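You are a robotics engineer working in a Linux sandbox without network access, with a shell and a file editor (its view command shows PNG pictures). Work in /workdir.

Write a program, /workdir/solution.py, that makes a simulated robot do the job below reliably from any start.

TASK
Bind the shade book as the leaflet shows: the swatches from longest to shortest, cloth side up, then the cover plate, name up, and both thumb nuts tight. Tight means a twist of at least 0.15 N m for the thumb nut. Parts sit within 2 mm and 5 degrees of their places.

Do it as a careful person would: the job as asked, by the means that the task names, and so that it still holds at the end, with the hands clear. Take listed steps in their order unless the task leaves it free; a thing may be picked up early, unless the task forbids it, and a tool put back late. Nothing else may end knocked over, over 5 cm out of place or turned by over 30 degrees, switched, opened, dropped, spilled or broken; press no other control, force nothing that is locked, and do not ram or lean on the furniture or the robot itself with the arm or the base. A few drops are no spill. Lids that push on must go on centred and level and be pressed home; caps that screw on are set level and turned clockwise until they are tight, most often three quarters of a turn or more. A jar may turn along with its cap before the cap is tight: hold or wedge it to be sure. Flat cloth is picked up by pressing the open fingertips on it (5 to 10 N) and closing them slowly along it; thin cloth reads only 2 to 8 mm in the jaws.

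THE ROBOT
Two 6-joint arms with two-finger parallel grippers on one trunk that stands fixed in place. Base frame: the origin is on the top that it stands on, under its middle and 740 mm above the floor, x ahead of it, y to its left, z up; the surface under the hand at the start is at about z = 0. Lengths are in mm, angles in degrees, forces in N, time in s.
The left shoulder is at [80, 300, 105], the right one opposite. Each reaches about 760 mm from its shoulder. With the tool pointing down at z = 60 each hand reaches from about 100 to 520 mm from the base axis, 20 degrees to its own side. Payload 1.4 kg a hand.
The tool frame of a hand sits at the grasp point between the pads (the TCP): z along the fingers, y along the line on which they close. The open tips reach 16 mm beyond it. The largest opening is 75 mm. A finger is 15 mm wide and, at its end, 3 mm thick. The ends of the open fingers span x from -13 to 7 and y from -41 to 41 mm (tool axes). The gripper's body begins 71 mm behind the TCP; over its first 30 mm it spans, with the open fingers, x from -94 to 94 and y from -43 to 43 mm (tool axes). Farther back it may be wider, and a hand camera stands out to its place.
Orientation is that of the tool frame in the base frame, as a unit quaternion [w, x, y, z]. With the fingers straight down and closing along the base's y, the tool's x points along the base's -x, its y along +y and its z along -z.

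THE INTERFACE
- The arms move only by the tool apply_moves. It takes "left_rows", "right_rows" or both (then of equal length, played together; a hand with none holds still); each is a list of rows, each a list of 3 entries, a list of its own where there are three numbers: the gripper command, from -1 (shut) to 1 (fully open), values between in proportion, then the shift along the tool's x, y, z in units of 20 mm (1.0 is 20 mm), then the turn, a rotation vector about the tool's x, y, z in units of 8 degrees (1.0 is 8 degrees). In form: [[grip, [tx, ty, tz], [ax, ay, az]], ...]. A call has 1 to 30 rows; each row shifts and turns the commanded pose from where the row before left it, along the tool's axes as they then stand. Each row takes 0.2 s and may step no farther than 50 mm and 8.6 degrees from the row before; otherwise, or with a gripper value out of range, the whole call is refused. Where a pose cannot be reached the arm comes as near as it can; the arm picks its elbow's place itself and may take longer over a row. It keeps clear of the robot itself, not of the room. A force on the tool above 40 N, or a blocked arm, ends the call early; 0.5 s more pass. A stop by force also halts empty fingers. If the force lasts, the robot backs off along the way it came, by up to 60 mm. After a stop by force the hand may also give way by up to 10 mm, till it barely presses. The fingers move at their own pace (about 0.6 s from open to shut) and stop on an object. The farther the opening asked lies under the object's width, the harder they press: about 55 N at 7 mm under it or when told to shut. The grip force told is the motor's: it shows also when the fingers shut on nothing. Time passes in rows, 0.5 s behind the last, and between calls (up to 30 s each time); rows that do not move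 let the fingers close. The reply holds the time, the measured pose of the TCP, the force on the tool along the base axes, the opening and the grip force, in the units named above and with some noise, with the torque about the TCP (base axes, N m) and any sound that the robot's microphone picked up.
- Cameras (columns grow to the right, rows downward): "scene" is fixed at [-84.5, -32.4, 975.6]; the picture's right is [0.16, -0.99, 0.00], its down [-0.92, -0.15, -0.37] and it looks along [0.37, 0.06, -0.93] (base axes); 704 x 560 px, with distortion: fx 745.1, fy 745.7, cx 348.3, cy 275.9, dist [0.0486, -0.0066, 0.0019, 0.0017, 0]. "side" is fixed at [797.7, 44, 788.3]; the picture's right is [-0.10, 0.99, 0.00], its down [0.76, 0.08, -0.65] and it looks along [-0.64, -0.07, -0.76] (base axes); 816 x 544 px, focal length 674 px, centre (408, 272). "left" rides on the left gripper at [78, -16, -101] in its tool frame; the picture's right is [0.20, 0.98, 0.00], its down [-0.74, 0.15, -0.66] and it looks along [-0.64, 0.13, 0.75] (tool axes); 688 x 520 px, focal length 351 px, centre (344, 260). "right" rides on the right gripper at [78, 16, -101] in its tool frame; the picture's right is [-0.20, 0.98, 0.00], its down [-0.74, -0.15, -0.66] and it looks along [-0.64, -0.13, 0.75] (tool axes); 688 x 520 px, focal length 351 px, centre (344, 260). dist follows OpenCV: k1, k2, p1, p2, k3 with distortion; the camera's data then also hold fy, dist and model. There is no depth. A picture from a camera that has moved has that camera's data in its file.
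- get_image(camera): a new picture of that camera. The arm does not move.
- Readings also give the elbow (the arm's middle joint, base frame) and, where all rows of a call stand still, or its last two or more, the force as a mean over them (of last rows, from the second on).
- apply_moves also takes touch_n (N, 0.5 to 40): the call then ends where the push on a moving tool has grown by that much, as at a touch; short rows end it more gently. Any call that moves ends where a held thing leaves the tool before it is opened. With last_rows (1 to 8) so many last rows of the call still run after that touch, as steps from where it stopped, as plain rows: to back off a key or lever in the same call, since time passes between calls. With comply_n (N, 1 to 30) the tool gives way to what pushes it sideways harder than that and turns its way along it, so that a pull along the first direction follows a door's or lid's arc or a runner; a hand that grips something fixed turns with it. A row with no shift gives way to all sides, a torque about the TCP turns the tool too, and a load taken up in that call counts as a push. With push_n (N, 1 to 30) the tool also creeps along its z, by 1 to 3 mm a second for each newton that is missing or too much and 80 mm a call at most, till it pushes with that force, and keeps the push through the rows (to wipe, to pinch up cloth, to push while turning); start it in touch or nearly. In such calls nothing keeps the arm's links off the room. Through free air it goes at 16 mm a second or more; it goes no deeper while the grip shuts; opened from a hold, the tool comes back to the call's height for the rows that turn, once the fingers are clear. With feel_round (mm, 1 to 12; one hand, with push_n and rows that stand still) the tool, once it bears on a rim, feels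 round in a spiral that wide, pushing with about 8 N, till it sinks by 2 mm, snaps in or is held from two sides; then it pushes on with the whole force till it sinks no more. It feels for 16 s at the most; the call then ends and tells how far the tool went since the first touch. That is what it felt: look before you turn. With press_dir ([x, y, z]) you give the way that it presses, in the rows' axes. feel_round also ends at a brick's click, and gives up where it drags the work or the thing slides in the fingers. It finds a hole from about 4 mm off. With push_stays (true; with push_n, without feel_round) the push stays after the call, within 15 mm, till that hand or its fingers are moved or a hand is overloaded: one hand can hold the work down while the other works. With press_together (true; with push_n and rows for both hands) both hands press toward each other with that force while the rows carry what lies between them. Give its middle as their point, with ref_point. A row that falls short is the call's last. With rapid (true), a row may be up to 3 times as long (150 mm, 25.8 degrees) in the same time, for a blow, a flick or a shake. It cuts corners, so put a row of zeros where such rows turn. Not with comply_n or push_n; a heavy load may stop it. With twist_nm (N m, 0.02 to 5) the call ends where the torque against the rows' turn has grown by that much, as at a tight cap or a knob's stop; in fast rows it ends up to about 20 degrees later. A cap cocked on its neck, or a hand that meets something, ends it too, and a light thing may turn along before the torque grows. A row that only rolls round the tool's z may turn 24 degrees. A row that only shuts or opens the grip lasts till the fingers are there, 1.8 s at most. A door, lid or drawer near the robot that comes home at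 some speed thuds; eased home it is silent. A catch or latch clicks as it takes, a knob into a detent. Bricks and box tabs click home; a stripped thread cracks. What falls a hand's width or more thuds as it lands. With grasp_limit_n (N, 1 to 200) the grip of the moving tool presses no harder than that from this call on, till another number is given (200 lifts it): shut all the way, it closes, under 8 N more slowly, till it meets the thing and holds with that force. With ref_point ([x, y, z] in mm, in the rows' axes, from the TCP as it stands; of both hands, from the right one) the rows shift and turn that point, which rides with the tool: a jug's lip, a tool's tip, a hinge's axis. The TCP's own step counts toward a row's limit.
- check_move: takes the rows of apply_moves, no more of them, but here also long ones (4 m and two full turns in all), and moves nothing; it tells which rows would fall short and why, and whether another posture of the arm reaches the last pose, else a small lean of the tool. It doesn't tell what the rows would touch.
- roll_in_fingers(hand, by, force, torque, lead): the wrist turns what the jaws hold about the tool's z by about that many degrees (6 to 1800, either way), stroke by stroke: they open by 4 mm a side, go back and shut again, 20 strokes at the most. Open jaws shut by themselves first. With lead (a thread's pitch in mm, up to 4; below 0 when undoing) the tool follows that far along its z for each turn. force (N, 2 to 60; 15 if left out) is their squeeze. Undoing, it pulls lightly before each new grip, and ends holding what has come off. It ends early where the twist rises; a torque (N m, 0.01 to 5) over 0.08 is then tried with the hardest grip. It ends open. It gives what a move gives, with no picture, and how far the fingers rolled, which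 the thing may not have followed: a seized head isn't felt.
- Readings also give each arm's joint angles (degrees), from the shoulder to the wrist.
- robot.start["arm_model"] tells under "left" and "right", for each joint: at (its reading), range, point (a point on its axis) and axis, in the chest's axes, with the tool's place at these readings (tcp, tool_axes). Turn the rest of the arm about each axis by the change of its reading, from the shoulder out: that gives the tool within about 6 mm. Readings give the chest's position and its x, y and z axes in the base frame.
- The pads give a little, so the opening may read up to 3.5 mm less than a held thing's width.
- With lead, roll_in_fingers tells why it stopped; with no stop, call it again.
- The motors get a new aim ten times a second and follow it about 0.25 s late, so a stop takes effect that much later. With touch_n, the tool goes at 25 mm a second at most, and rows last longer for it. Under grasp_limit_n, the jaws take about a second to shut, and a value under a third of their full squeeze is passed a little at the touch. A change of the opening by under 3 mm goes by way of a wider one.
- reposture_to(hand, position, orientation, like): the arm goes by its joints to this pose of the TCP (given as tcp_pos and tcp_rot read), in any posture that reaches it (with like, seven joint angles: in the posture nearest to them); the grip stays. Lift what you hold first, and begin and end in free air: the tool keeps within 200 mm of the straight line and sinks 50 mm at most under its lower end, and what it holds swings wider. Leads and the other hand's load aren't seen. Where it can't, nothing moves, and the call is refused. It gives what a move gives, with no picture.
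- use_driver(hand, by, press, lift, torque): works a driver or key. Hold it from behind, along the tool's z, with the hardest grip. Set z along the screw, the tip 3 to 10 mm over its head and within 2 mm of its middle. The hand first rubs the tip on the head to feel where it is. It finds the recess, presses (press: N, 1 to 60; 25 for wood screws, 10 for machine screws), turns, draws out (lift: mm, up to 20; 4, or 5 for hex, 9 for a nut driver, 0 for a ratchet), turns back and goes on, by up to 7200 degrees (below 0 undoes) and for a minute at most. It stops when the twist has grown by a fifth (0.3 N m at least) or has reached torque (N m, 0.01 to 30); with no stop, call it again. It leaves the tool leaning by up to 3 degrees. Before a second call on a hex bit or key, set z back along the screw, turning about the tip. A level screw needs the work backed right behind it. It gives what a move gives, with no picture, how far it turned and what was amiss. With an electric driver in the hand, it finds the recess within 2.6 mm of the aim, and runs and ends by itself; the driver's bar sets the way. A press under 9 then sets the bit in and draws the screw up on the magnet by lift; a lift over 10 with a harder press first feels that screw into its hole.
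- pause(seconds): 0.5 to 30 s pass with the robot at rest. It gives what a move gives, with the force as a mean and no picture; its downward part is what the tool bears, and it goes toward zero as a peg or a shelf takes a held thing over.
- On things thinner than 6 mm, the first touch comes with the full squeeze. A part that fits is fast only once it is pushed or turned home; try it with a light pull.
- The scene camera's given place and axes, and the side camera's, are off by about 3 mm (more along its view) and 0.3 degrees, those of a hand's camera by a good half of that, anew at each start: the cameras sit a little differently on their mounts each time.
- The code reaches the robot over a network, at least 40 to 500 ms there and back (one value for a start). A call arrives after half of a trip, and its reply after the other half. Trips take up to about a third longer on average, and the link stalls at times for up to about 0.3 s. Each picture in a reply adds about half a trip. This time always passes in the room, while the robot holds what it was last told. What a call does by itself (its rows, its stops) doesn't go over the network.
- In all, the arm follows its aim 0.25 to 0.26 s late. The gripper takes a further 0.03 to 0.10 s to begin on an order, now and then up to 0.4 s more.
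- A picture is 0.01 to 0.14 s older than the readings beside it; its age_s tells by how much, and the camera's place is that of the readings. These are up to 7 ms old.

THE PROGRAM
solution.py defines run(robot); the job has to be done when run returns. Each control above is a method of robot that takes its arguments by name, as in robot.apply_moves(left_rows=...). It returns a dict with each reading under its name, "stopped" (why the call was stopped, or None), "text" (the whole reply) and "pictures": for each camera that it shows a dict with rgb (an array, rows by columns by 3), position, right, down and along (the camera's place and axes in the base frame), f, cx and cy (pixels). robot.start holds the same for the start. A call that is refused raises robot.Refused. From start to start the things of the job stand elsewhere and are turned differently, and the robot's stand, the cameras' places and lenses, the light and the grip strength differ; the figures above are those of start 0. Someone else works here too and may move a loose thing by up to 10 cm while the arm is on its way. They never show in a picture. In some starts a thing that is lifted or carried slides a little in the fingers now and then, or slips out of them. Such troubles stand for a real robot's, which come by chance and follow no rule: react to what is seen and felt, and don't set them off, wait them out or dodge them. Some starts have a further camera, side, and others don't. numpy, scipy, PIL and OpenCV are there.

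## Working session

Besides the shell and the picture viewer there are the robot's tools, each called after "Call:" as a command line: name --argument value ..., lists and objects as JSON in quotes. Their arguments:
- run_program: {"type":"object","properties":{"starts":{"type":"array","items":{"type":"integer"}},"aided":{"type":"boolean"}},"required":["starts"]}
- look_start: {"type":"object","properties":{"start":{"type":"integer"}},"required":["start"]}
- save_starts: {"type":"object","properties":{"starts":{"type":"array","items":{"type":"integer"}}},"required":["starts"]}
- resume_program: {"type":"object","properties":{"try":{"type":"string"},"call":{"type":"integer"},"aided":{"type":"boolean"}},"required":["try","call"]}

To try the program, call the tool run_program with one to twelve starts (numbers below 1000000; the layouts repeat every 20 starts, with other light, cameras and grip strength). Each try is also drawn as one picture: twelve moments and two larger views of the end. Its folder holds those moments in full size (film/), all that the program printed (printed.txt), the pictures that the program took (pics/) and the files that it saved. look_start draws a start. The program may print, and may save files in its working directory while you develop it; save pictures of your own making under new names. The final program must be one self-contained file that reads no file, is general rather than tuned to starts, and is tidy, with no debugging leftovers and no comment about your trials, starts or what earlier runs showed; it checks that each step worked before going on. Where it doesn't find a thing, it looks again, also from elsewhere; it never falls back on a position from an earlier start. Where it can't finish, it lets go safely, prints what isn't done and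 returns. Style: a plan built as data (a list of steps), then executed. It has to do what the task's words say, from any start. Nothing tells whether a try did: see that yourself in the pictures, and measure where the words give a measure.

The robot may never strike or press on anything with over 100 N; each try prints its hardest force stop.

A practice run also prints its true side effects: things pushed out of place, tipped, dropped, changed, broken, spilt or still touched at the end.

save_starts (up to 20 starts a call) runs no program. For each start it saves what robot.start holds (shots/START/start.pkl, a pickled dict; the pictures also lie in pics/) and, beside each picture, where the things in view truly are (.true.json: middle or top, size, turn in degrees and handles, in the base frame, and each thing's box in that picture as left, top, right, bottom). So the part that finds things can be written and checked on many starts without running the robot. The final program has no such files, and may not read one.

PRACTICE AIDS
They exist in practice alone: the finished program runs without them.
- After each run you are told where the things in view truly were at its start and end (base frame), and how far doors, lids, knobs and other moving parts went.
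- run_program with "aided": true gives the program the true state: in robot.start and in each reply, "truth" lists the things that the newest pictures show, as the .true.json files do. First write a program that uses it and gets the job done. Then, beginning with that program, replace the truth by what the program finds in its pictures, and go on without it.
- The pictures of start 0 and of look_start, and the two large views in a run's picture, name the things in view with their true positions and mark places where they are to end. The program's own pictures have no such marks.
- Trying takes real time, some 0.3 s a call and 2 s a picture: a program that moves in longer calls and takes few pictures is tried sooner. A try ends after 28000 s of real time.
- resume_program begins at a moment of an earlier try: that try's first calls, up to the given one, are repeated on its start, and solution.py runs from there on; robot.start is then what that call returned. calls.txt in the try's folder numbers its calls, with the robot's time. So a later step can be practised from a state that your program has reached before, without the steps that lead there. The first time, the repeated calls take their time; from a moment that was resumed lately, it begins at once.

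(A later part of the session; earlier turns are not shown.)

```bash
cd /workdir/src; cat p1_geometry.py; cat p2_vision.py
```

```text
"""Binds the shade book: seven swatches and the cover go on the two posts, then both nuts are screwed tight.

The parts are known by their shapes and colours. The scene camera finds them; the hand cameras, fitted to the
parts' edges, tell where the hands truly are. Lengths are in mm, angles in degrees unless they are joint vectors.
"""
import contextlib
import functools
import heapq
import itertools

import cv2
import numpy as np
from scipy.linalg import block_diag
from scipy.spatial.transform import Rotation

# The plates in binding order, with their lengths. A plate's frame lies on its top face, midway between
# the holes, with x toward the head end; the back's frame lies likewise between the posts. A nut's frame
# lies in the middle of its head, with z away from the collar. The board's frame lies in the middle of its top.
LENGTH = {'blue': 238, 'red': 216, 'green': 194, 'black': 172, 'yellow': 150, 'pink': 128, 'teal': 106, 'cover': 84}
THICKNESS = {name: 4.0 if name == 'cover' else 3.0 for name in LENGTH}
HEAD, HALF_WIDTH, HOLE_X, HOLE_RADIUS = 42.0, 28.0, 26.0, 2.85
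BOARD_TOP, RISER_HEIGHT, BACK_THICKNESS, POST_HEIGHT = 11.0, 9.0, 12.0, 34.0
NUT_RADIUS, NUT_TOP, NUT_BOTTOM, COLLAR_RADIUS, BORE_RADIUS = 12.35, 5.0, 9.0, 6.9, 2.75
# The board's fittings: a cradle for the back, and a pair of risers for each plate.
CRADLE = 74.0
RISERS = {'blue': (-3, -190), 'red': (8, 280), 'green': (19, 100), 'black': (65, 190), 'yellow': (76, -100),
          'pink': (-84, -100), 'teal': (-93, 190), 'cover': (84, -280)}
FINGER_END = 14.7
UP = np.array([0.0, 0.0, 1.0])


class Trouble(Exception):
    """A step did not work out; it may be tried again."""


class Stopped(Trouble):
    """The robot ended a move early."""


def rot(v):
    return cv2.Rodrigues(np.asarray(v, float))[0]


def rotvec(R):
    return Rotation.from_matrix(R).as_rotvec()


def unit(v):
    return np.asarray(v, float) / (np.linalg.norm(v) + 1e-12)


def angle(a, b):
    return float(np.degrees(np.arccos(np.clip(unit(a) @ unit(b), -1, 1))))


def pose(R=np.eye(3), t=(0, 0, 0)):
    T = np.eye(4)
    T[:3, :3], T[:3, 3] = R, t
    return T


def inv(T):
    return pose(T[:3, :3].T, -T[:3, :3].T @ T[:3, 3])


def carry(T, X):
    return np.asarray(X, float) @ T[:3, :3].T + T[:3, 3]


def level(x, y, z, yaw=0.0):
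    return pose(rot(UP * np.radians(yaw)), (x, y, z))


def raised(T, dz):
    return pose(t=UP * dz) @ T


def moved(T, step, pivot):
    """T shifted by step[:3] and turned by the rotation vector step[3:] about the pivot."""
    R = rot(step[3:])
    return pose(R, pivot + step[:3] - R @ pivot) @ T


def motion(A, B, pivot):
    """The step that moves A to B."""
    M = B @ inv(A)
    return np.r_[carry(M, pivot) - pivot, rotvec(M[:3, :3])]


def spread(sigmas, axes=np.eye(3)):
    """The covariance of a small motion, from how far it may go along the axes and turn about them."""
    both = np.kron(np.eye(2), axes)
    return both @ np.diag(np.r_[sigmas[:3], np.radians(sigmas[3:])] ** 2) @ both.T


def backed(T, distance):
    return T @ pose(t=-UP * distance)


def outside(over):
    """The distance from a box, given how far the points lie beyond its faces; below zero inside."""
    return np.linalg.norm(np.maximum(over, 0), axis=-1) + np.minimum(over.max(-1), 0)


def yaw_of(T):
    return float(np.degrees(np.arctan2(T[1, 0], T[0, 0])))


def tilt_of(T):
    return angle(T[:3, 2], UP)


def bearing_of(v):
    return float(np.degrees(np.arctan2(v[1], v[0])))


def heading_of(tool):
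    return float(np.degrees(np.arctan2(-tool[0, 1], tool[1, 1])))


def hand_axes(heading, lean):
    """Fingers down with the camera behind them; lean swings the fingertips forward about the closing line."""
    return rot(UP * np.radians(heading)) @ rot([0, -np.radians(lean), 0]) @ np.diag([-1.0, 1.0, -1.0])


class Chain:
    """An arm's kinematics, from the model that the robot gives."""
    JOINTS = [0, 1, 3, 4, 5, 6]

    def __init__(self, model, chest):
        self.at = np.radians(model['at'])[self.JOINTS]
        self.limits = np.radians(model['range'])[self.JOINTS] + np.radians([3, -3])
        self.limits[2, 0] = np.radians(30)
        self.points = np.array(model['point'])[self.JOINTS] + chest
        self.axes = np.array([unit(a) for a in np.array(model['axis'])[self.JOINTS]])
        self.tool = pose(Rotation.from_matrix(np.array(model['tool_axes']).T).as_matrix(), np.add(model['tcp'], chest))
        self.foot = self.points[0, :2]

    def forward(self, q):
        """The tool's pose, its Jacobian and the joints' places."""
        R, t, axes, points = np.eye(3), np.zeros(3), np.empty((6, 3)), np.empty((6, 3))
        for i in range(6):
            axes[i], points[i] = R @ self.axes[i], R @ self.points[i] + t
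            R = R @ rot(self.axes[i] * (q[i] - self.at[i]))
            t = points[i] - R @ self.points[i]
        T = pose(R, t) @ self.tool
        return T, np.vstack([np.cross(axes, T[:3, 3] - points).T, axes.T]), points

    def solve(self, T, near=None, leaning=False):
        """The joint angles for a tool pose, or None where it is out of reach; if need be and allowed, the tool leans."""
        if near is None:
            wrist = carry(T, [-45, 0, -165])[:2] - self.foot
            bearing = np.arctan2(wrist[1], wrist[0])
            roll = (np.radians(heading_of(T)) - bearing + np.pi) % (2 * np.pi) - np.pi
            near = np.array([bearing * self.axes[0, 2], 0.2, 1.7, 1.0, np.pi / 2, roll * np.sign(self.axes[5, 2])])
        q, weight = np.clip(near, *self.limits.T), np.array([1, 1, 1, 200, 200, 200.0])
        for _ in range(25):
            now, J, _ = self.forward(q)
            error = np.r_[T[:3, 3] - now[:3, 3], rotvec(T[:3, :3] @ now[:3, :3].T)] * weight
            if np.linalg.norm(error) < 0.03:
                return q
            J = J * weight[:, None]
            step = np.linalg.solve(J.T @ J + 16 * np.eye(6), J.T @ error)
            q = np.clip(q + step * min(1, 0.5 / np.abs(step).max()), *self.limits.T)
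        if leaning:
            about = unit(np.cross([*(T[:2, 3] - self.foot), 0], UP))
            for lean in np.radians(np.arange(1.5, 16, 1.5)):
                q = self.solve(pose(rot(about * lean) @ T[:3, :3], T[:3, 3]), near)
                if q is not None:
                    return q
        return None

    def solve_place(self, point, q):
        """The joint angles that bring the tool to a point with the wrist left as it is, or None."""
        for _ in range(25):
            now, J, _ = self.forward(q)
            error, J = point - now[:3, 3], J[:3] * [1, 1, 1, 0, 0, 0]
            if np.linalg.norm(error) < 0.1:
                return q
            q = np.clip(q + np.linalg.solve(J.T @ J + 16 * np.eye(6), J.T @ error), *self.limits.T)
        return None


# ---------------------------------------------------------------- seeing

# Each surface's log(R/G), log(B/G) and log brightness, and how far these spread.
COLOURS = {
    'blue': ((-0.10, 0.31, 4.28), (0.10, 0.11, 0.35)), 'red': ((0.66, 0.10, 4.45), (0.14, 0.10, 0.35)),
    'green': ((-0.19, -0.31, 5.05), (0.09, 0.11, 0.35)), 'black': ((0.01, 0.0, 4.25), (0.07, 0.07, 0.35)),
    'yellow': ((0.24, -0.78, 4.85), (0.09, 0.17, 0.35)), 'pink': ((0.39, 0.11, 5.05), (0.11, 0.08, 0.35)),
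    'teal': ((-0.63, 0.02, 4.60), (0.16, 0.09, 0.35)), 'white': ((0.04, -0.05, 5.42), (0.06, 0.07, 0.22)),
    'back': ((0.44, -0.27, 4.50), (0.13, 0.12, 0.40)), 'wood': ((0.16, -0.34, 5.00), (0.07, 0.12, 0.45)),
    'table': ((0.10, -0.11, 4.80), (0.06, 0.07, 0.40)), 'brass': ((0.30, -1.00, 4.55), (0.16, 0.22, 0.70)),
    'riser': ((0.31, -0.45, 4.90), (0.09, 0.13, 0.35)), 'bore': ((0.50, -0.80, 3.50), (0.25, 0.45, 0.45)),
    'finger': ((0.04, -0.02, 4.10), (0.09, 0.08, 0.40)), 'gleam': ((0.02, -0.45, 5.45), (0.05, 0.30, 0.15))}
CLASS = {None: -1, **{name: i for i, name in enumerate(COLOURS)}}
MEAN, SPREAD = (np.array([c[i] for c in COLOURS.values()], np.float32) for i in (0, 1))


def feature(rgb):
    f = np.log(rgb.astype(np.float32) + 12)
    return np.stack([f[..., 0] - f[..., 1], f[..., 2] - f[..., 1], f.mean(-1)], -1)


def likeness(features, k):
    """How well colours fit a surface's; what may gleam may as well show as plain brass."""
    like = 1 / (1 + ((((features - MEAN[k]) / SPREAD[k]) ** 2).sum(-1) / 6) ** 2)
    if np.any(k == CLASS['gleam']):
        return np.maximum(like, likeness(features, CLASS['brass']) * (k == CLASS['gleam']))
    return like


class View:
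    """A picture with its camera; `free` marks the pixels that the robot itself does not cover."""

    def __init__(self, picture):
        self.rgb = np.asarray(picture['rgb']).astype(np.float32)
        axes = np.array([picture['right'], picture['down'], picture['along']], float).T
        self.T = pose(Rotation.from_matrix(axes).as_matrix(), picture['position'])
        self.f = np.array([picture['f'], picture.get('fy', picture['f'])], float)
        self.c = np.array([picture['cx'], picture['cy']], float) - 0.5
        self.dist = np.array(picture.get('dist', np.zeros(5)), float)
        self.free = np.ones(self.rgb.shape[:2], np.uint8)
        self.pivot = self.eye

    @property
    def eye(self):
        return self.T[:3, 3].copy()

    def pixels(self, Y):
        z = np.maximum(Y[..., 2], 1.0)
        x, y = Y[..., 0] / z, Y[..., 1] / z
        if self.dist.any():
            k1, k2, p1, p2, k3 = self.dist
            r = np.minimum(x * x + y * y, 2)
            g = 1 + r * (k1 + r * (k2 + r * k3))
            x, y = x * g + 2 * p1 * x * y + p2 * (r + 2 * x * x), y * g + p1 * (r + 2 * y * y) + 2 * p2 * x * y
        return np.clip(np.stack([x, y], -1) * self.f + self.c, -2e4, 2e4)

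    def project(self, X):
        return self.pixels(carry(inv(self.T), X))

    def ray(self, u):
        K = np.array([[self.f[0], 0, self.c[0]], [0, self.f[1], self.c[1]], [0, 0, 1]])
        return self.T[:3, :3] @ unit([*cv2.undistortPoints(np.array([[u]], float), K, self.dist)[0, 0], 1])

    def shows(self, X):
        Y = carry(inv(self.T), X)
        u, (h, w) = self.pixels(Y), self.free.shape
        within = (Y[..., 2] > 25) & (u > 3).all(-1) & (u < [w - 4, h - 4]).all(-1)
        return within & (self.free[np.clip(u[..., 1], 0, h - 1).astype(int), np.clip(u[..., 0], 0, w - 1).astype(int)] > 0)

    def sample(self, u):
        u = u.astype(np.float32)
        return cv2.remap(self.rgb, u[..., 0], u[..., 1], cv2.INTER_LINEAR, borderMode=cv2.BORDER_REPLICATE)

    def cover(self, X):
        cv2.fillConvexPoly(self.free, cv2.convexHull(np.round(self.project(X)).astype(np.int32)), 0)

    def cover_gripper(self, tool, gap):
        finger = np.array([(8, -1.2, 16.5), (8, 4.2, 16.5), (-7, -1.2, 17), (-7, 4.2, 17), (-62, -1.2, -52),
                           (8, 8, -8), (8, 36, -52), (8, -1.2, -62), (8, 36, -62), (-62, 30, -62)])
        for side in (-1, 1):
            self.cover(carry(tool, (finger + [0, gap / 2, 0]) * [1, side, 1]))
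        self.free[int(self.project(carry(tool, [6, 0, -56]))[1]):] = 0


# An edge point is a row: place, direction, way to the inside, inside colour, outside colour, and whether
# it counts only as an outline (where the face below it is turned away from the camera).
def line(a, b, inward, inside, around=None, step=4.0, outline=False):
    a, b = np.array(a, float), np.array(b, float)
    length = np.linalg.norm(b - a)
    n = max(2, int((length - 2) / step))
    return [[*(a + unit(b - a) * (1 + (i + 0.5) * (length - 2) / n)), *unit(b - a), *inward,
             CLASS[inside], CLASS[around], outline] for i in range(n)]


def hole(x, z, radius, around, within=None):
    return [[x + radius * c, radius * s, z, -s, c, 0, c, s, 0, CLASS[around], CLASS[within], 0]
            for c, s in ((np.cos(a), np.sin(a)) for a in np.arange(12) * np.pi / 6)]


def rectangle(x0, x1, y0, y1, z, colour, step, outline=False):
    corners = [(x0, y0, z), (x1, y0, z), (x1, y1, z), (x0, y1, z)]
    return [row for a, b in zip(corners, corners[1:] + corners[:1])
            for row in line(a, b, np.cross(UP, unit(np.subtract(b, a))), colour, None, step, outline)]


def patch(x0, x1, y0, y1, z, colour, step=8.0):
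    xs, ys = (np.linspace(a, b, 2 * max(1, round((b - a) / step)) + 1)[1::2] for a, b in ((x0, x1), (y0, y1)))
    return [[x, y, z, CLASS[colour]] for x in xs for y in ys]


class Body:
    """A rigid thing: its edge points, coloured surface points, enclosing boxes and pose."""

    def __init__(self, name, edges, patches=(), boxes=()):
        self.name, self.T, self.landmark = name, np.eye(4), True
        self.edges = np.array(edges, float).reshape(-1, 12)
        self.patches = np.array(patches, float).reshape(-1, 4)
        self.boxes = np.array(boxes, float).reshape(-1, 6)

    @property
    def pivot(self):
        return self.T[:3, 3].copy()

    def edges_from(self, eye):
        E = self.edges
        return E[(E[:, 11] == 0) | (((eye - E[:, :3]) * E[:, 6:9]).sum(1) > 0)]


class Plate(Body):
    width = 2 * HALF_WIDTH

    def __init__(self, name):
        self.thickness, self.tail, self.middle = THICKNESS[name], HEAD - LENGTH[name], HEAD - LENGTH[name] / 2
        w = HALF_WIDTH
        bands = [(self.tail, HEAD, 'white')] if name == 'cover' else [
            (self.tail, -34, name), (-34, -20, 'white'), (-20, 20, name), (20, HEAD, 'white')]
        edges, patches = [], []
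        for i, (a, b, colour) in enumerate(bands):
            patches += patch(a, b, -w, w, 0, colour)
            for side in (-1, 1):
                edges += line((a, side * w, 0), (b, side * w, 0), (0, -side, 0), colour, outline=colour == 'white')
            edges += line((a, -w, 0), (a, w, 0), (1, 0, 0), colour, bands[i - 1][2] if i else None, outline=name == 'cover')
        edges += line((HEAD, -w, 0), (HEAD, w, 0), (-1, 0, 0), 'white', outline=True)
        for x in (-HOLE_X, HOLE_X):
            edges += hole(x, 0, HOLE_RADIUS, 'white')
        super().__init__(name, edges, patches, [[self.tail, -w, -self.thickness, HEAD, w, 0]])

    def underside(self):
        return carry(self.T, [(x, y, -self.thickness) for x in np.linspace(self.tail, HEAD, 33) for y in np.linspace(-27, 27, 7)])

    def tipped(self, T, roll, pitch):
        """The pose T turned about the plate's middle."""
        return T @ moved(np.eye(4), np.radians([0, 0, 0, roll, pitch, 0]), np.array([self.middle, 0, 0]))


class Back(Body):
    def __init__(self):
        super().__init__('back', [], patch(-209, 51, -35, 35, 0, 'back'), [[-209, -35, -BACK_THICKNESS, 51, 35, 0]])


class Posts(Body):
    """The bright threaded ends of both posts, in the back's frame."""

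    def __init__(self):
        super().__init__('posts', [], [], [[x - 2.5, -2.5, 0, x + 2.5, 2.5, POST_HEIGHT] for x in (-HOLE_X, HOLE_X)])

    def edges_from(self, eye):
        rows = []
        for x in (-HOLE_X, HOLE_X):
            centre = np.array([x, 0, POST_HEIGHT - 2.5])
            sight = unit(centre - eye)
            across = unit(np.cross(sight, UP))
< truncated lines 356-382 >
... self.T @ pose(t=(x + LENGTH[plate.name] / 2 - HEAD, y, RISER_HEIGHT + plate.thickness))


class Nut(Body):
    PARTS = ((NUT_RADIUS, -NUT_TOP, NUT_TOP), (COLLAR_RADIUS, -NUT_BOTTOM, -NUT_TOP))
    width = 2 * NUT_RADIUS

    def __init__(self):
        super().__init__('nut', [], [], [[-11.5, -11.5, -NUT_TOP, 11.5, 11.5, NUT_TOP]])
        self.landmark, self.misses = False, []
        self.turned, self.twist, self.torques = 0.0, 0.0, [0.08]

    @staticmethod
    def rest(tilt):
        """How high the middle of the head lies over the floor at this tilt."""
        c, s = np.cos(np.radians(tilt)), abs(np.sin(np.radians(tilt)))
        return max(r * s - z * c for r, *ends in Nut.PARTS for z in ends)

    def edges_from(self, eye):
        """The outline as seen from the eye, and the bore."""
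        rows = []
        for (r, z0, z1), (other, low, high) in zip(self.PARTS, self.PARTS[::-1]):
            a = np.linspace(0, 2 * np.pi, int(3 * r), endpoint=False)
            out = np.stack([np.cos(a), np.sin(a), 0 * a], 1)
            points = [np.c_[r * out + z * UP, np.cross(UP, out)][(out @ eye > r) != (sign * (eye[2] - z) > 0)]
                      for z, sign in ((z0, -1), (z1, 1))]
            if np.hypot(*eye[:2]) > 3 * r:
                for a in np.arctan2(eye[1], eye[0]) + np.array([-1, 1]) * np.arccos(r / np.hypot(*eye[:2])):
                    points.append([[r * np.cos(a), r * np.sin(a), z, 0, 0, 1] for z in np.arange(z0 + 1, z1, 2)])
            E = np.vstack(points)
            sight = E[:, None, :3] + np.linspace(-25, 25, 41)[:, None] * unit(eye)
            E = E[~((np.hypot(sight[..., 0], sight[..., 1]) < other + 0.5)
                    & (np.abs(sight[..., 2] - (low + high) / 2) < (high - low) / 2 + 0.3)).any(1)]
            rows.append(np.c_[E, (UP * (z0 + z1) / 2 - E[:, :3]) / r, np.tile([CLASS['gleam'], -1, 0], (len(E), 1))])
        if abs(unit(eye)[2]) > 0.4:
            rows.append(hole(0, NUT_TOP if eye[2] > 0 else -NUT_BOTTOM, BORE_RADIUS, 'gleam', 'bore'))
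        return np.vstack(rows)


class Fingertips(Body):
    """The outlines of both fingertips, in the tool's frame."""

    def __init__(self, gap):
        edges = []
        for s in (-1, 1):
            y = s * gap / 2
            for a, b, inward in (((5.5, y + s * 2.7, 14.7), (5.9, y + s * 6.4, -7.3), (0, -s, 0)),
                                 ((5.5, y, 14.7), (-6.3, y, 14.8), (0, s, 0)),
                                 ((-6.3, y, 14.8), (-26.3, y, -10.2), (0, s, 0)),
                                 ((5.5, y, 14.7), (5.5, y + s * 2.7, 14.7), (-0.7, 0, -0.7))):
                edges += line(a, b, inward, 'finger', step=2)
        super().__init__('fingertips', edges)


def hidden(X, eye, bodies, own=None, margin=0.0):
    """Which of the points lie behind another body."""
    out, grow = np.zeros(len(X), bool), np.array([margin, margin, 0])
    for body in bodies:
        if body is not own and len(body.boxes):
            start = carry(inv(body.T), X)[:, None]
            ray = carry(inv(body.T), eye) - start
            ray[np.abs(ray) < 1e-6] = 1e-6
            a, b = (body.boxes[:, :3] - grow - start) / ray, (body.boxes[:, 3:] + grow - start) / ray
            out |= (np.maximum(np.minimum(a, b).max(2), 4e-3) < np.minimum(np.maximum(a, b).min(2), 1)).any(1)
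    return out


def room(X, bodies):
    """Each point's distance from the nearest of the bodies; below zero inside one."""
    out = np.full(len(X), np.inf)
    for body in bodies:
        if len(body.boxes):
            Y, boxes = carry(inv(body.T), X).T.copy()[:, None], body.boxes.T[..., None].copy()
            out = np.minimum(out, outside(np.maximum(boxes[:3] - Y, Y - boxes[3:]).T).min(1))
    return out


def floor_under(point, bodies):
    """The height of the highest surface at a point of the table."""
    z = np.arange(60.0, 0, -0.5)
    inside = room(np.c_[np.tile(point[:2], (len(z), 1)), z], bodies) < 0.01
    return z[inside.argmax()] if inside.any() else 0.0


def visible_edges(view, body, bodies):
    E = body.edges_from(carry(inv(body.T), view.eye))
    E = E[view.shows(carry(body.T, E[:, :3]))]
    return E[~hidden(carry(body.T, E[:, :3]), view.eye, bodies, body, 1.5)]


def find_edges(view, body, E, reach):
    """Searches across each edge point for the edge in the picture; gives its place, its normal and a weight."""
    u, ahead, inner = (view.project(carry(body.T, E[:, :3] + d)) for d in (0, E[:, 3:6], E[:, 6:9]))
    along = (ahead - u) / (np.linalg.norm(ahead - u, axis=1)[:, None] + 1e-9)
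    normal = along[:, ::-1] * [-1, 1]
    normal *= -np.sign(((inner - u) * normal).sum(1))[:, None]
    s = np.arange(-reach - 3, reach + 3.01, 0.5)
    probe = u[:, None] + s[None, :, None] * normal[:, None]
    profile = sum(view.sample(probe + k * along[:, None]) for k in (-1, 0, 1)) / 3
    features, inside, around = feature(profile), E[:, 9:10].astype(int), E[:, 10:11].astype(int)
    slope, s = np.linalg.norm(profile[:, 7:-5] - profile[:, 5:-7], axis=2), s[6:-6]
    beyond = features[:, 11:-1]
    match = likeness(features[:, 1:-11], inside) * np.where(
        around < 0, 1 - 0.7 * likeness(beyond, inside), likeness(beyond, around))
    match[:, 1:-1] *= (slope[:, 1:-1] >= slope[:, :-2]) & (slope[:, 1:-1] > slope[:, 2:])
    match[:, [0, -1]] = 0
    k = np.clip((np.sqrt(slope) * match * (1 - 0.4 * (s / reach) ** 2)).argmax(1), 1, len(s) - 2)
    i = np.arange(len(E))
    a, b, c = slope[i, k - 1], slope[i, k], slope[i, k + 1]
    offset = s[k] + 0.25 * np.clip((a - c) / np.minimum(a - 2 * b + c, -1e-3), -1, 1)
    return u + offset[:, None] * normal, normal, np.clip((b - 5) / 20, 0, 1) * np.clip(match[i, k] * 2.5 - 0.25, 0, 1)


class Fit:
    """Moves what is loose until the edges of the used bodies lie on the picture's.

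    `loose` maps the view, a body or a tuple of bodies that move as one to the covariance of its motion;
    `bodies` are those that may be in the way; each round searches as many pixels as `reaches` says.
    `step` is a motion to begin with, and afterwards the one found.
    """

    def __init__(self, view, bodies, used, loose, reaches, step=0.0):
        groups = [key if isinstance(key, tuple) else (key,) for key in loose]
        starts, pivots = [[thing.T.copy() for thing in group] for group in groups], [group[0].pivot for group in groups]
        prior = block_diag(*(np.linalg.inv(covariance) for covariance in loose.values()))
        self.step, self.information, found = np.zeros(len(prior)), prior, []

        def misfit(X, U, N):
            return ((view.project(X) - U) * N).sum(1)

        def advance(step):
            self.step = self.step + step
            for i, group in enumerate(groups):
                for thing, start in zip(group, starts[i]):
                    thing.T = moved(start, self.step[6 * i:6 * i + 6], pivots[i])

        advance(step)
        for reach in reaches:
            found = [(b, E, *find_edges(view, b, E, reach)) for b in used for E in [visible_edges(view, b, bodies)] if len(E)]
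            if not found:
                break
            rows, residuals = [], []
            for body, E, U, N, W in found:
                X = carry(body.T, E[:, :3])
                r = misfit(X, U, N)
                g = np.stack([(misfit(X + 0.05 * e, U, N) - r) / 0.05 for e in np.eye(3)], 1)
                rows.append(np.hstack([np.c_[g, np.cross(X - pivot, g)] * (-1 if view in group else body in group)
                                       for group, pivot in zip(groups, pivots)]))
                residuals.append(r)
            J, r, W = np.vstack(rows), np.concatenate(residuals), np.concatenate([f[4] for f in found])
            step = np.zeros(len(prior))
            for scale in np.geomspace(reach / 2, max(0.5, reach / 8), 8):
                w = W / (1 + ((r + J @ step) / scale) ** 2) ** 2 / max(1, 1.5 * scale) ** 2
                self.information = J.T @ (J * w[:, None]) + prior
                step = -np.linalg.solve(self.information, J.T @ (w * r) + prior @ self.step)
            advance(step)
        self.sought = {body: len(E) for body, E, *_ in found}
        self.matched = {body: float((np.exp(-(misfit(carry(body.T, E[:, :3]), U, N) / 1.1) ** 4) * np.minimum(3 * W, 1)).sum())
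                        for body, E, U, N, W in found}

    def total(self):
        return sum(self.matched.values())

    def share(self, body=None):
        """The part of the edge points in sight that lie on an edge of the picture."""
        if body is None:
            return self.total() / max(sum(self.sought.values()), 12)
        return self.matched.get(body, 0) / max(self.sought.get(body, 0), 12)


def aim_by_colour(view, bodies, span=7.0):
    """Turns the camera to where the bodies' colours agree best with the picture."""
    k = 4
    features = feature(cv2.resize(view.rgb, None, fx=1 / k, fy=1 / k, interpolation=cv2.INTER_AREA))
    h, w = features.shape[:2]
    free = cv2.resize(view.free, (w, h), interpolation=cv2.INTER_NEAREST)
    maps = np.stack([np.pad((cv2.GaussianBlur(likeness(features, c), (0, 0), 0.8) - 0.35) * free, 1) for c in range(len(MEAN))])
    points = np.vstack([np.c_[X, b.patches[:, 3]][~hidden(X, view.eye, bodies, b)]
                        for b in bodies for X in [carry(b.T, b.patches[:, :3])]])
    Y = carry(inv(view.T), points[:, :3])
    near = (Y[:, 2] > 30) & (np.abs(view.pixels(Y) - view.c) < view.c + 60).all(1)
    Y, colour = Y[near], points[near, 3].astype(int)
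    weight = np.clip((200 / Y[:, 2]) ** 2, 0.1, 2) * np.where(colour == CLASS['wood'], 0.7, 1)
    grid = np.radians(np.linspace(-span, span, 19)) * view.f[0] / k
    du, dv = (a.ravel() for a in np.meshgrid(grid, grid))
    best, change = -np.inf, None
    for rise in (0, -8, 8):
        for roll in np.radians(np.linspace(-span, span, 7) * 0.8):
            shift, R = rise * view.T[2, :3], rot(UP * roll)
            u = view.pixels((Y - shift) @ R) / k + 1
            score = maps[colour, np.clip(u[:, 1] + dv[:, None], 0, h + 1).astype(int),
                         np.clip(u[:, 0] + du[:, None], 0, w + 1).astype(int)] @ weight
            i = score.argmax()
            if score[i] > best:
                best, change = score[i], pose(R @ rot(np.array([dv[i], -du[i], 0]) * k / view.f[0]), shift)
    view.T = view.T @ change


def ground_plan(view, area, z, cell, bodies=()):
    """The picture laid on the level plane z: the points, their colours, and which of them are in sight."""
    x, y = np.meshgrid(np.arange(area[0], area[1], cell), np.arange(area[2], area[3], cell), indexing='ij')
    X = np.stack([x, y, np.full(x.shape, float(z))], -1)
    seen = view.shows(X) & ~hidden(X.reshape(-1, 3), view.eye, bodies, margin=2.0).reshape(x.shape)
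    return X, feature(view.sample(view.project(X))), seen


def candidates(view, body, area, z, yaws, bodies=(), count=3, cell=3.0):
    """The level poses, best first, at which a flat body's pattern of colours shows in the picture."""
    X, features, seen = ground_plan(view, area, z, cell, bodies)
    colours = body.patches[:, 3].astype(int)
    main = np.bincount(colours).argmax()
    x0, y0, _, x1, y1, _ = body.boxes[0]
    rim = np.array(rectangle(x0 - 7, x1 + 7, y0 - 7, y1 + 7, 0, None, 8))[:, :2]
    middle = np.array([(x0 + x1) / 2, 0])
    maps = {c: cv2.GaussianBlur((likeness(features, c) - 0.4) * seen, (0, 0), 0.7) for c in set(colours)}
    half, found = int((x1 - x0) / 2 / cell) + 9, []
    for yaw in yaws:
        R = rot(UP * np.radians(yaw))[:2, :2]
        score = 0
        for c, plane in maps.items():
            kernel = np.zeros((2 * half + 1, 2 * half + 1), np.float32)
            for points, weight in ((body.patches[colours == c, :2], 1.0 if c == main else 2.0), (rim, -1.0 * (c == main))):
                cells = np.round((points - middle) @ R.T / cell).astype(int) + half
                np.add.at(kernel, (cells[:, 0], cells[:, 1]), weight)
            score = score + cv2.filter2D(plane, -1, kernel, borderType=cv2.BORDER_CONSTANT)
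        for _ in range(2):
            i, j = np.unravel_index(score.argmax(), score.shape)
            found.append((score[i, j], X[i, j, :2], yaw))
            score[max(0, i - 12):i + 13, max(0, j - 12):j + 13] = -np.inf
    kept = []
    for score, centre, yaw in sorted(found, key=lambda f: -f[0]):
        if score > 0 and all(np.linalg.norm(centre - c) > 30 or abs((yaw - y + 180) % 360 - 180) > 30 for c, y in kept):
            kept.append((centre, yaw))
    return [level(*centre, z, yaw) @ pose(t=(-middle[0], 0, 0)) for centre, yaw in kept[:count]]


def brass_blobs(view, ignored):
    """For each plump patch of brass colour outside the ignored points' hull: the ray through its middle, and its pixels."""
    f = feature(cv2.GaussianBlur(view.rgb, (0, 0), 0.7))
    mask = ((f[..., 1] < -0.72) & (f[..., 0] > 0) & (f[..., 0] < 0.65) & (view.free > 0)).astype(np.uint8)
    if (carry(inv(view.T), ignored)[:, 2] > 10).all():
        cv2.fillConvexPoly(mask, cv2.convexHull(np.round(view.project(ignored)).astype(np.int32)), 0)
    _, _, stats, middles = cv2.connectedComponentsWithStats(cv2.morphologyEx(mask, cv2.MORPH_OPEN, np.ones((3, 3), np.uint8)))
    return [(view.ray(u), area) for u, (*_, w, h, area) in zip(middles[1:], stats[1:]) if area > max(25, 0.12 * max(w, h) ** 2)]


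def on_ray(eye, ray, z):
    return eye + ray * (z - eye[2]) / min(ray[2], -0.05)


def fit_nut(view, nut, ray, bodies):
    """Finds how the nut on this ray lies, among all the ways that it can; gives the share of its edges that fit.

    Where its top gleams, only its near wall shows as brass: so it is also sought a little behind the ray.
    """
    floors = {floor_under(on_ray(view.eye, ray, z), bodies) for z in range(6, 66, 3)}
    postures = [(tilt, 0, behind) for tilt in (0, 180) for behind in (9, 0)] + [
        (tilt, turn, 0) for tilt in (25, 50, 72, 90, 125) for turn in range(0, 360, 30)]
    trials = []
    for tilt, turn, behind in postures:
        for floor in floors:
            middle = on_ray(view.eye, ray, floor + Nut.rest(tilt)) + behind * unit(ray * [1, 1, 0])
            if min(abs(floor_under(middle + d, bodies) - floor) for d in ([3, 3, 0], [-3, -3, 0])) < 1:
                nut.T = pose(rot(UP * np.radians(turn)) @ rot([0, np.radians(tilt), 0]), middle)
                turning = 0.5 if tilt in (0, 180) else 12
                for reaches in ((8, 5, 3), (2, 2)):
                    nut.T[2, 3] = floor + Nut.rest(tilt_of(nut.T))
                    fit = Fit(view, bodies, [nut], {nut: spread((4, 4, 0.7, turning, turning, 12))}, reaches)
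                    share = min(fit.share(), fit.total() / 40)
                    if share < 0.4:
                        break
                trials.append((share + 0.05 * (tilt in (0, 180)), nut.T))
        if (tilt, behind) == (180, 0) and trials and max(t[0] for t in trials) > 0.95:
            break
    share, nut.T = max(trials, key=lambda t: t[0], default=(0.0, nut.T))
    return share
```

```bash
cd /workdir/src; sed -n 168,205p p2_vision.py; cat p3_arm.py
```

```text
    def edges_from(self, eye):
        rows = []
        for x in (-HOLE_X, HOLE_X):
            centre = np.array([x, 0, POST_HEIGHT - 2.5])
            sight = unit(centre - eye)
            across = unit(np.cross(sight, UP))
            for side in (-1, 1):
                for dz in np.arange(-7.5, -2, 0.75):
                    rows.append([*(centre + dz * UP + side * 2.43 * across), *UP, *(-side * across), CLASS['brass'], -1, 0])
            for a in np.linspace(-0.7, 0.7, 9):
                out = np.cross(across, sight) * np.cos(a) + across * np.sin(a)
                rows.append([*(centre + 2.9 * out), *np.cross(out, sight), *-out, CLASS['brass'], -1, 0])
        return np.array(rows)


class Board(Body):
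    def __init__(self):
        edges = rectangle(-159.8, 159.8, -329.8, 329.8, 0, 'wood', 6)
        boxes = [[-160, -330, -BOARD_TOP, 160, 330, 0], [-120, -44, 0, 110, 44, 7], [-144, -20, 0, 134, 20, 7]]
        for name, (x, y) in RISERS.items():
            for middle in (x - LENGTH[name] / 2 + 18.6, x + LENGTH[name] / 2 - 13.3):
                edges += rectangle(middle - 5, middle + 5, y - 16, y + 16, RISER_HEIGHT, 'riser', 2.6)
                boxes.append([middle - 5, y - 16, 0, middle + 5, y + 16, RISER_HEIGHT])
        around = [(-200, -165, -330, 330), (-160, 160, -380, -335), (-160, 160, 335, 380)]
        super().__init__('board', edges, patch(-160, 160, -330, 330, 0, 'wood', 12)
                         + [p for area in around for p in patch(*area, -BOARD_TOP, 'table', 12)], boxes)

    def cradle(self):
        return self.T @ pose(t=(CRADLE, 0, BACK_THICKNESS))

    def risers(self, plate):
        x, y = RISERS[plate.name]
        return self.T @ pose(t=(x + LENGTH[plate.name] / 2 - HEAD, y, RISER_HEIGHT + plate.thickness))


class Nut(Body):
    PARTS = ((NUT_RADIUS, -NUT_TOP, NUT_TOP), (COLLAR_RADIUS, -NUT_BOTTOM, -NUT_TOP))


# ---------------------------------------------------------------- moving

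FRICTION = np.radians([0.45, 1.4, 0.9, 0.95, 0.9, 0.75])  # how far each joint trails its command
OPEN = 75.0
SELF_ROOM = 18.0  # what the hand keeps from the robot itself where it can
SHOULDER = np.eye(6)[1]


class Drift:
    """What an arm's readings miss, learnt from pictures by a Kalman filter.

    The state: the joints' offsets, the sag of shoulder and elbow, the place of the world's frame,
    and last a rest that fades as the arm moves on.
    """
    REST = spread((0.9, 0.9, 0.9, 0.2, 0.2, 0.2))
    PRIOR = block_diag(np.diag(np.radians([0.7, 1.2, 1.2, 2, 1.5, 1.5, 0.06, 0.08]) ** 2), spread((7, 7, 2, 0.3, 0.3, 0.3)), REST)

    def __init__(self, chain):
        self.chain, self.state, self.covariance, self.seen_at = chain, np.zeros(20), self.PRIOR.copy(), np.zeros(6)
        self.state[6:8] = np.radians(0.12)

    def kept(self, q):
        return 0.9 * np.exp(-np.abs(q - self.seen_at).max() / np.radians(8))

    def design(self, q, kept=1.0):
        T, J, points = self.chain.forward(q)
        elbow, wrist = (points[2:4, :2] - points[1, :2]) @ unit(points[3, :2] - self.chain.foot) / 100
        world = np.eye(6)
        world[:3, 3:] = np.cross(np.eye(3), T[:3, 3] - [300, 0, 0]).T
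        return np.c_[J, J[:, 1] * (1.25 * elbow + 1.9 * wrist - 7), J[:, 2] * (1.9 * (wrist - elbow) - 4.5), world, kept * np.eye(6)]

    def error(self, q):
        return self.design(q, self.kept(q)) @ self.state

    def arrive(self, q):
        """Moves the filter to these joint angles; gives the covariance of the tool's pose there."""
        fade = np.r_[np.ones(14), np.full(6, self.kept(q))]
        self.state, self.covariance, self.seen_at = self.state * fade, self.covariance * np.outer(fade, fade), q
        self.covariance[14:, 14:] += (1 - fade[-1] ** 2) * self.REST
        return self.design(q) @ self.covariance @ self.design(q).T

    def learn(self, step, covariance):
        H = self.design(self.seen_at)
        before = H @ self.covariance @ H.T
        gain = self.covariance @ H.T @ np.linalg.inv(before)
        self.state = self.state + gain @ step
        self.covariance = self.covariance - gain @ (before - covariance) @ gain.T


class Arm:
    """One arm, commanded joint by joint. Poses are true ones: the readings with their drift put right."""

    def __init__(self, robot, side, start):
        self.robot, self.side, self.sign = robot, side, 1 if side == 'left' else -1
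        self.chain = Chain(start['arm_model'][side], np.array(start['chest position']))
        self.drift = Drift(self.chain)
        self.read(start)
        self.command, self.opening = self.joints, self.gap
        self.nominal_camera = inv(self.reading) @ View(start['pictures'][side]).T
        self.camera, self.calibrated = self.nominal_camera, False
        self.kick = np.radians([0.8, 2.0, 1.3, 1.0, 1.0, 0.9])
        self.load, self.hold = None, np.eye(4)
        self.parked = self.located = False

    def read(self, reply):
        w, x, y, z = reply[self.side + '_tcp_rot']
        self.reading = pose(Rotation.from_quat([x, y, z, w]).as_matrix(), reply[self.side + '_tcp_pos'])
        self.joints = np.radians(reply[self.side + '_joint angles'])[Chain.JOINTS]
        self.gap = float(reply[self.side + '_finger_gap'])
        self.torque = np.array(reply[self.side + '_ft_torque'])
        self.place = {key: list(reply[f'{self.side}_{name}']) for key, name in
                      (('position', 'tcp_pos'), ('orientation', 'tcp_rot'), ('like', 'joint angles'))}

    def tool(self):
        return moved(self.reading, self.drift.error(self.joints), self.reading[:3, 3])

    def held(self):
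        return self.tool() @ self.hold

    def spans(self, thing):
        """Whether the fingers stand as far apart as this thing is wide."""
        return thing.width - 5 < self.gap < thing.width + 3

    def solve(self, T, near=None, leaning=False):
        q = self.chain.solve(raised(T, -3), near, True) if near is None else near
        for _ in range(2):
            if q is not None:
                q = self.chain.solve(moved(T, -self.drift.error(q), T[:3, 3]), q, leaning)
        return q

    def joints_for(self, T, near=None):
        q = self.solve(T, near, True)
        if q is None:
            raise Trouble(f'the {self.side} hand cannot reach {np.round(T[:3, 3])}')
        return q

    def suits(self, T, opening, need):
        """Whether the arm reaches T with its elbow well bent and this much room from the robot itself."""
        q = self.solve(T) if np.linalg.norm(T[:2, 3] - self.chain.foot) < 620 else None
        return q is not None and q[2] > np.radians(42) and self.self_room(q, opening) > need

    def self_room(self, q, opening=None, shifts=np.zeros((1, 3))):
        """How far the hand, shifted by each of the shifts, is from the robot's own foot, shoulder, upper arm and trunk."""
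        T, _, points = self.chain.forward(q)
        half = (opening or (self.gap if self.load else self.opening)) / 2
        balls = np.array([(74, -17 * self.sign, -116, 46)] + [(x, side * y, z, radius) for side in (-1, 1) for x, y, z, radius in (
            (-2, half, 0, 35), (-9, half + 6, -58, 47), (-36, half + 11, 9, 17), (-66, half + 26, -31, 18),
            (4, 46, -94, 22), (-62, 18, -91, 59))])
        X, turret, upper = carry(T, balls[:, :3]) + shifts[:, None], rot(UP * q[0]), unit(points[2] - points[1])
        boxes = ((X - points[0] * [1, 1, 0], (12, 85, 48)), ((X - points[1]) @ turret + [22, 0, 14], (33, 18, 25)), (X, (35, 35, 900)),
                 ((X - points[1]) @ np.c_[np.cross(turret[:, 1], upper), turret[:, 1], upper] - UP * 130, (21, 2, 143)))
        return (outside(np.array([np.abs(Y) - size for Y, size in boxes])) - balls[:, 3]).min((0, 2)).squeeze()

    def rows(self, path, split=True):
        rows, now = [], self.chain.forward(self.command)[0]
        grip = float(np.clip(self.opening / OPEN * 2 - 1, -1, 1))
        for q in path:
            goal = self.chain.forward(q)[0]
            shift, turn = goal[:3, 3] - now[:3, 3], rotvec(now[:3, :3].T @ goal[:3, :3])
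            n = int(max(np.linalg.norm(shift) / 45, np.degrees(np.linalg.norm(turn)) / 8.3) * split) + 1
            for i in range(n):
                axes = now[:3, :3] @ rot(turn * i / n)
                rows.append([grip, (axes.T @ shift / n / 20).tolist(), (np.degrees(turn) / n / 8).tolist()])
            now = goal
        return rows

    def reaches(self, path):
        """Asks the robot whether it can follow the path."""
        picks = np.unique(np.linspace(0, len(path) - 1, 30).round().astype(int))
        return 'short' not in self.robot.check_move(**{self.side + '_rows': self.rows([path[i] for i in picks], False)})['text']

    def play(self, path, slack=2 * FRICTION + np.radians(2.5), **options):
        """Commands the joint vectors one after the other, a row each unless the step is too long.

        Where the joints end more than the slack off, the arm has fallen short: its command then starts afresh.
        """
        rows, self.parked = self.rows(path), False
        for i in range(0, len(rows), 30):
            reply = self.robot.apply_moves(**{self.side + '_rows': rows[i:i + 30]}, **options)
            self.read(reply)
            if reply['stopped']:
                self.command = self.joints
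                raise Stopped(reply['stopped'])
        self.command = path[-1].copy()
        if (np.abs(self.joints - self.command) > slack).any():
            note('resync', self.side, np.degrees(self.command - self.joints))
            with contextlib.suppress(self.robot.Refused):
                self.read(self.robot.reposture_to(hand=self.side, **self.place))
            self.command = self.joints
        if self.load and not self.spans(self.load):
            raise Trouble(f'the {self.load.name} slipped from the fingers')

    def set_opening(self, opening, **options):
        self.opening = opening
        self.play([self.command], **options)

    def straight(self, T, step):
        """The joint vectors along the straight line to T."""
        q = self.joints
        A, B = self.chain.forward(q)[0], self.chain.forward(self.joints_for(T, q))[0]
        shift, turn = B[:3, 3] - A[:3, 3], rotvec(B[:3, :3] @ A[:3, :3].T)
        n, path = int(max(np.linalg.norm(shift) / step, np.degrees(np.linalg.norm(turn)) / 6)) + 1, []
        for k in np.arange(1, n + 1) / n:
            q = self.chain.solve(moved(A, np.r_[shift, turn] * k, A[:3, 3]), q, True)
            if q is None:
                raise Trouble(f'the {self.side} hand has no straight way to {np.round(T[:3, 3])}')
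            path.append(q)
        return path

    def glide(self, T, step=8.0):
        """Moves in a straight line, each joint's command leading by its friction."""
        path = self.straight(T, step)
        lead = FRICTION * np.clip((path[-1] - self.joints) / np.radians(0.6), -1, 1)
        self.play([q + lead for q in path] + [path[-1] + lead])

    def settle(self, T, way=None):
        """Moves to T and shakes the joints, ever less, into the middle of their friction bands."""
        way = way or self.straight(T, 20)
        q = way[-1]
        shake = [q + FRICTION * a for a in (-2.0, 1.8, -1.6, 1.4, -1.2, 1.0, -0.8, 0.6)]
        shake = [np.clip(s, *(self.chain.limits + np.radians([-2, 2])).T) for s in shake] + [q]
        for path in (way + shake, shake):
            self.play(path, 0.6 * FRICTION + np.radians(0.25))
            if (self.command == q).all():
                return

    def kept_clear(self, T, near, need):
        """The joint angles for the reading T, moved outward as far as the hand needs to keep clear of the robot."""
        outward, best = unit([*(T[:2, 3] - self.chain.foot), 0]), (-np.inf, None)
        for out in range(0, 130, 5):
            q = self.chain.solve(pose(t=outward * out) @ T, near, True)
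            near = self.chain.solve_place(T[:3, 3] + outward * out, near) if q is None else q
            if near is not None:
                best = max(best, (self.self_room(near), near), key=lambda b: b[0])
            if near is None or best[0] > need:
                break
        if best[1] is None:
            raise Trouble(f'the {self.side} hand has no way past {np.round(T[:3, 3])}')
        return best[1]

    def column(self, q, rise):
        """The joint vectors from q upward."""
        T, way, own = self.chain.forward(q)[0], [q], self.self_room(q)
        for dz in np.linspace(0, rise, int(max(0.0, rise) / 18 + 1.9))[1:]:
            way.append(self.kept_clear(raised(T, dz), way[-1], min(SELF_ROOM, own - 6 + 0.3 * dz)))
        return way

    def way_to(self, T, height):
        """Up to the height, across by the joints without sinking, and down to T."""
        way, down = self.column(self.joints, height - self.tool()[2, 3]), self.column(self.joints_for(T), height - T[2, 3])
        a, b = way[-1], down[-1]
        A, B = (self.chain.forward(q)[0] for q in (a, b))
        n = int(max(np.linalg.norm(B[:3, 3] - A[:3, 3]) / 35, np.degrees(np.abs(b - a).max()) / 7)) + 2
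        for k in (1 - np.cos(np.arange(1, n) * np.pi / n)) / 2:
            q = a + (b - a) * k
            between = self.chain.forward(q)[0]
            between[2, 3] = A[2, 3] + (B[2, 3] - A[2, 3]) * k
            way.append(self.kept_clear(between, q, min(SELF_ROOM, self.self_room(a) + 100 * k, self.self_room(b) + 100 * (1 - k)) - 1))
        return way[1:] + down[::-1]

    def travel(self, T, height):
        self.settle(T, self.way_to(T, height))

    def let_go(self, rise):
        self.load = None
        self.set_opening(min(OPEN, self.gap + 20))
        self.glide(raised(self.tool(), rise), 12)

    def park(self, bearing=30.0, radius=300.0):
        spot = self.chain.foot + radius * np.array([np.cos(np.radians(bearing)), self.sign * np.sin(np.radians(bearing))])
        self.play(self.way_to(pose(hand_axes(self.sign * bearing, 10), (*spot, 140)), 105), FRICTION + np.radians(0.6))
        self.parked = bearing

    def nudge(self, change):
        """Steps joints by a fraction of a degree with one short pulse, whose strength adapts."""
        before, active = self.joints, np.abs(change) > np.radians(0.06)
        way = np.sign(change) * active
        self.play([before, before + way * (self.kick + 1.2 * np.abs(change)), before + change * active])
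        gone = (self.joints - before) * way
        self.kick += active * np.clip(0.6 * (np.abs(change) - gone), -np.radians(0.25), np.radians(0.15))
        self.kick += active * (gone < np.radians(0.05)) * np.radians(0.1)
        self.kick = np.clip(self.kick, 0.8 * FRICTION, 3.5 * FRICTION)

    def lower(self, depth):
        """Sinks by the shoulder alone, so that the other joints stay stuck where they are."""
        q = self.joints
        change = -depth / self.chain.forward(q)[1][2, 1]
        n = int(abs(depth) / 3) + 1
        self.play([q + SHOULDER * (np.sign(change) * FRICTION[1] + change * k / n) for k in range(1, n + 1)])

    def descend(self, T):
        """Glides down to T, puts right what it missed sideways, and presses on if it is still too high."""
        self.glide(T, 6)
        miss = (T - self.tool())[:3, 3] * [1, 1, 0]
        if np.linalg.norm(miss) > 2.5:
            self.glide(pose(t=0.3 * miss) @ T, 2)
        self.sink_to(T[2, 3])

    def sink_to(self, z):
        """Presses on with the shoulder until the tool is down at this height."""
        for attempt in range(3):
            left = self.tool()[2, 3] - z
            if left < 1:
                return
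            if attempt == 0:
                self.lower(left)
            else:
                self.play([self.command - SHOULDER * min(left, 5) / self.chain.forward(self.joints)[1][2, 1]])

    def lowered(self, depth):
        """The rigid motion that `lower` makes."""
        _, J, _ = self.chain.forward(self.joints)
        return moved(np.eye(4), J[:, 1] * -depth / J[2, 1], self.tool()[:3, 3])

    def miss(self, goal, span):
        """How far the load will be from the goal once it is lowered to it: x, y, and the turn as a length."""
        T = self.lowered(self.held()[2, 3] - goal[2, 3]) @ self.held()
        return np.r_[goal[:2, 3] - T[:2, 3], np.radians((yaw_of(goal) - yaw_of(T) + 180) % 360 - 180) * span]

    def trim(self, goal, span):
        """Brings the load over the goal by small steps of the wrist; tells whether it got there."""
        for attempt in range(7):
            error = self.miss(goal, span)
            if np.hypot(*error[:2]) + abs(error[2]) < 0.4 + 0.06 * attempt:
                return True
            T, J, _ = self.chain.forward(self.joints)
            lever = (T @ self.hold)[:3, 3] - T[:3, 3]
            J = np.vstack([(J[:3] + np.cross(J[3:].T, lever).T)[:2], J[5] * (span or 100)])[:, 3:]
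            self.nudge(np.r_[0, 0, 0, np.linalg.solve(J.T @ J + 100 * np.eye(3), J.T @ error)])
        return False

    def scrub(self, width):
        """Circles the wrist while the shoulder keeps pressing, so that a hole slips over the post that it rests on."""
        middle = self.command
        turns = np.arange(16) * np.pi / 4
        reach = FRICTION[3:] + np.array([width, width, 0.6 * width]) / 165
        self.play([middle + np.r_[0, 0, 0, reach * [np.cos(a), np.sin(a), np.cos(1.5 * a)]] for a in turns] + [middle])

    def swivel(self, point, pinch, lean, start, end, opening, **options):
        """Sets the opening, then turns the hand from one heading to another about the upright through the point.

        The pinch stays on the point. The joints take up their friction first, so that the turn itself is a clean one.
        """
        q, path = self.joints, []
        for heading in np.linspace(start, end, int(abs(end - start) / 7.5) + 2):
            R = hand_axes(heading, lean)
            q = self.joints_for(pose(R, point - R @ pinch), q)
            path.append(q)
        lead = FRICTION * np.clip(np.gradient(path, axis=0) / np.radians(0.15), -1, 1)
        self.opening, path = opening, list(path + lead)
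        self.play([self.command, path[0]])
        self.play(path[1:] + path[-1:] * 3, **options)
```

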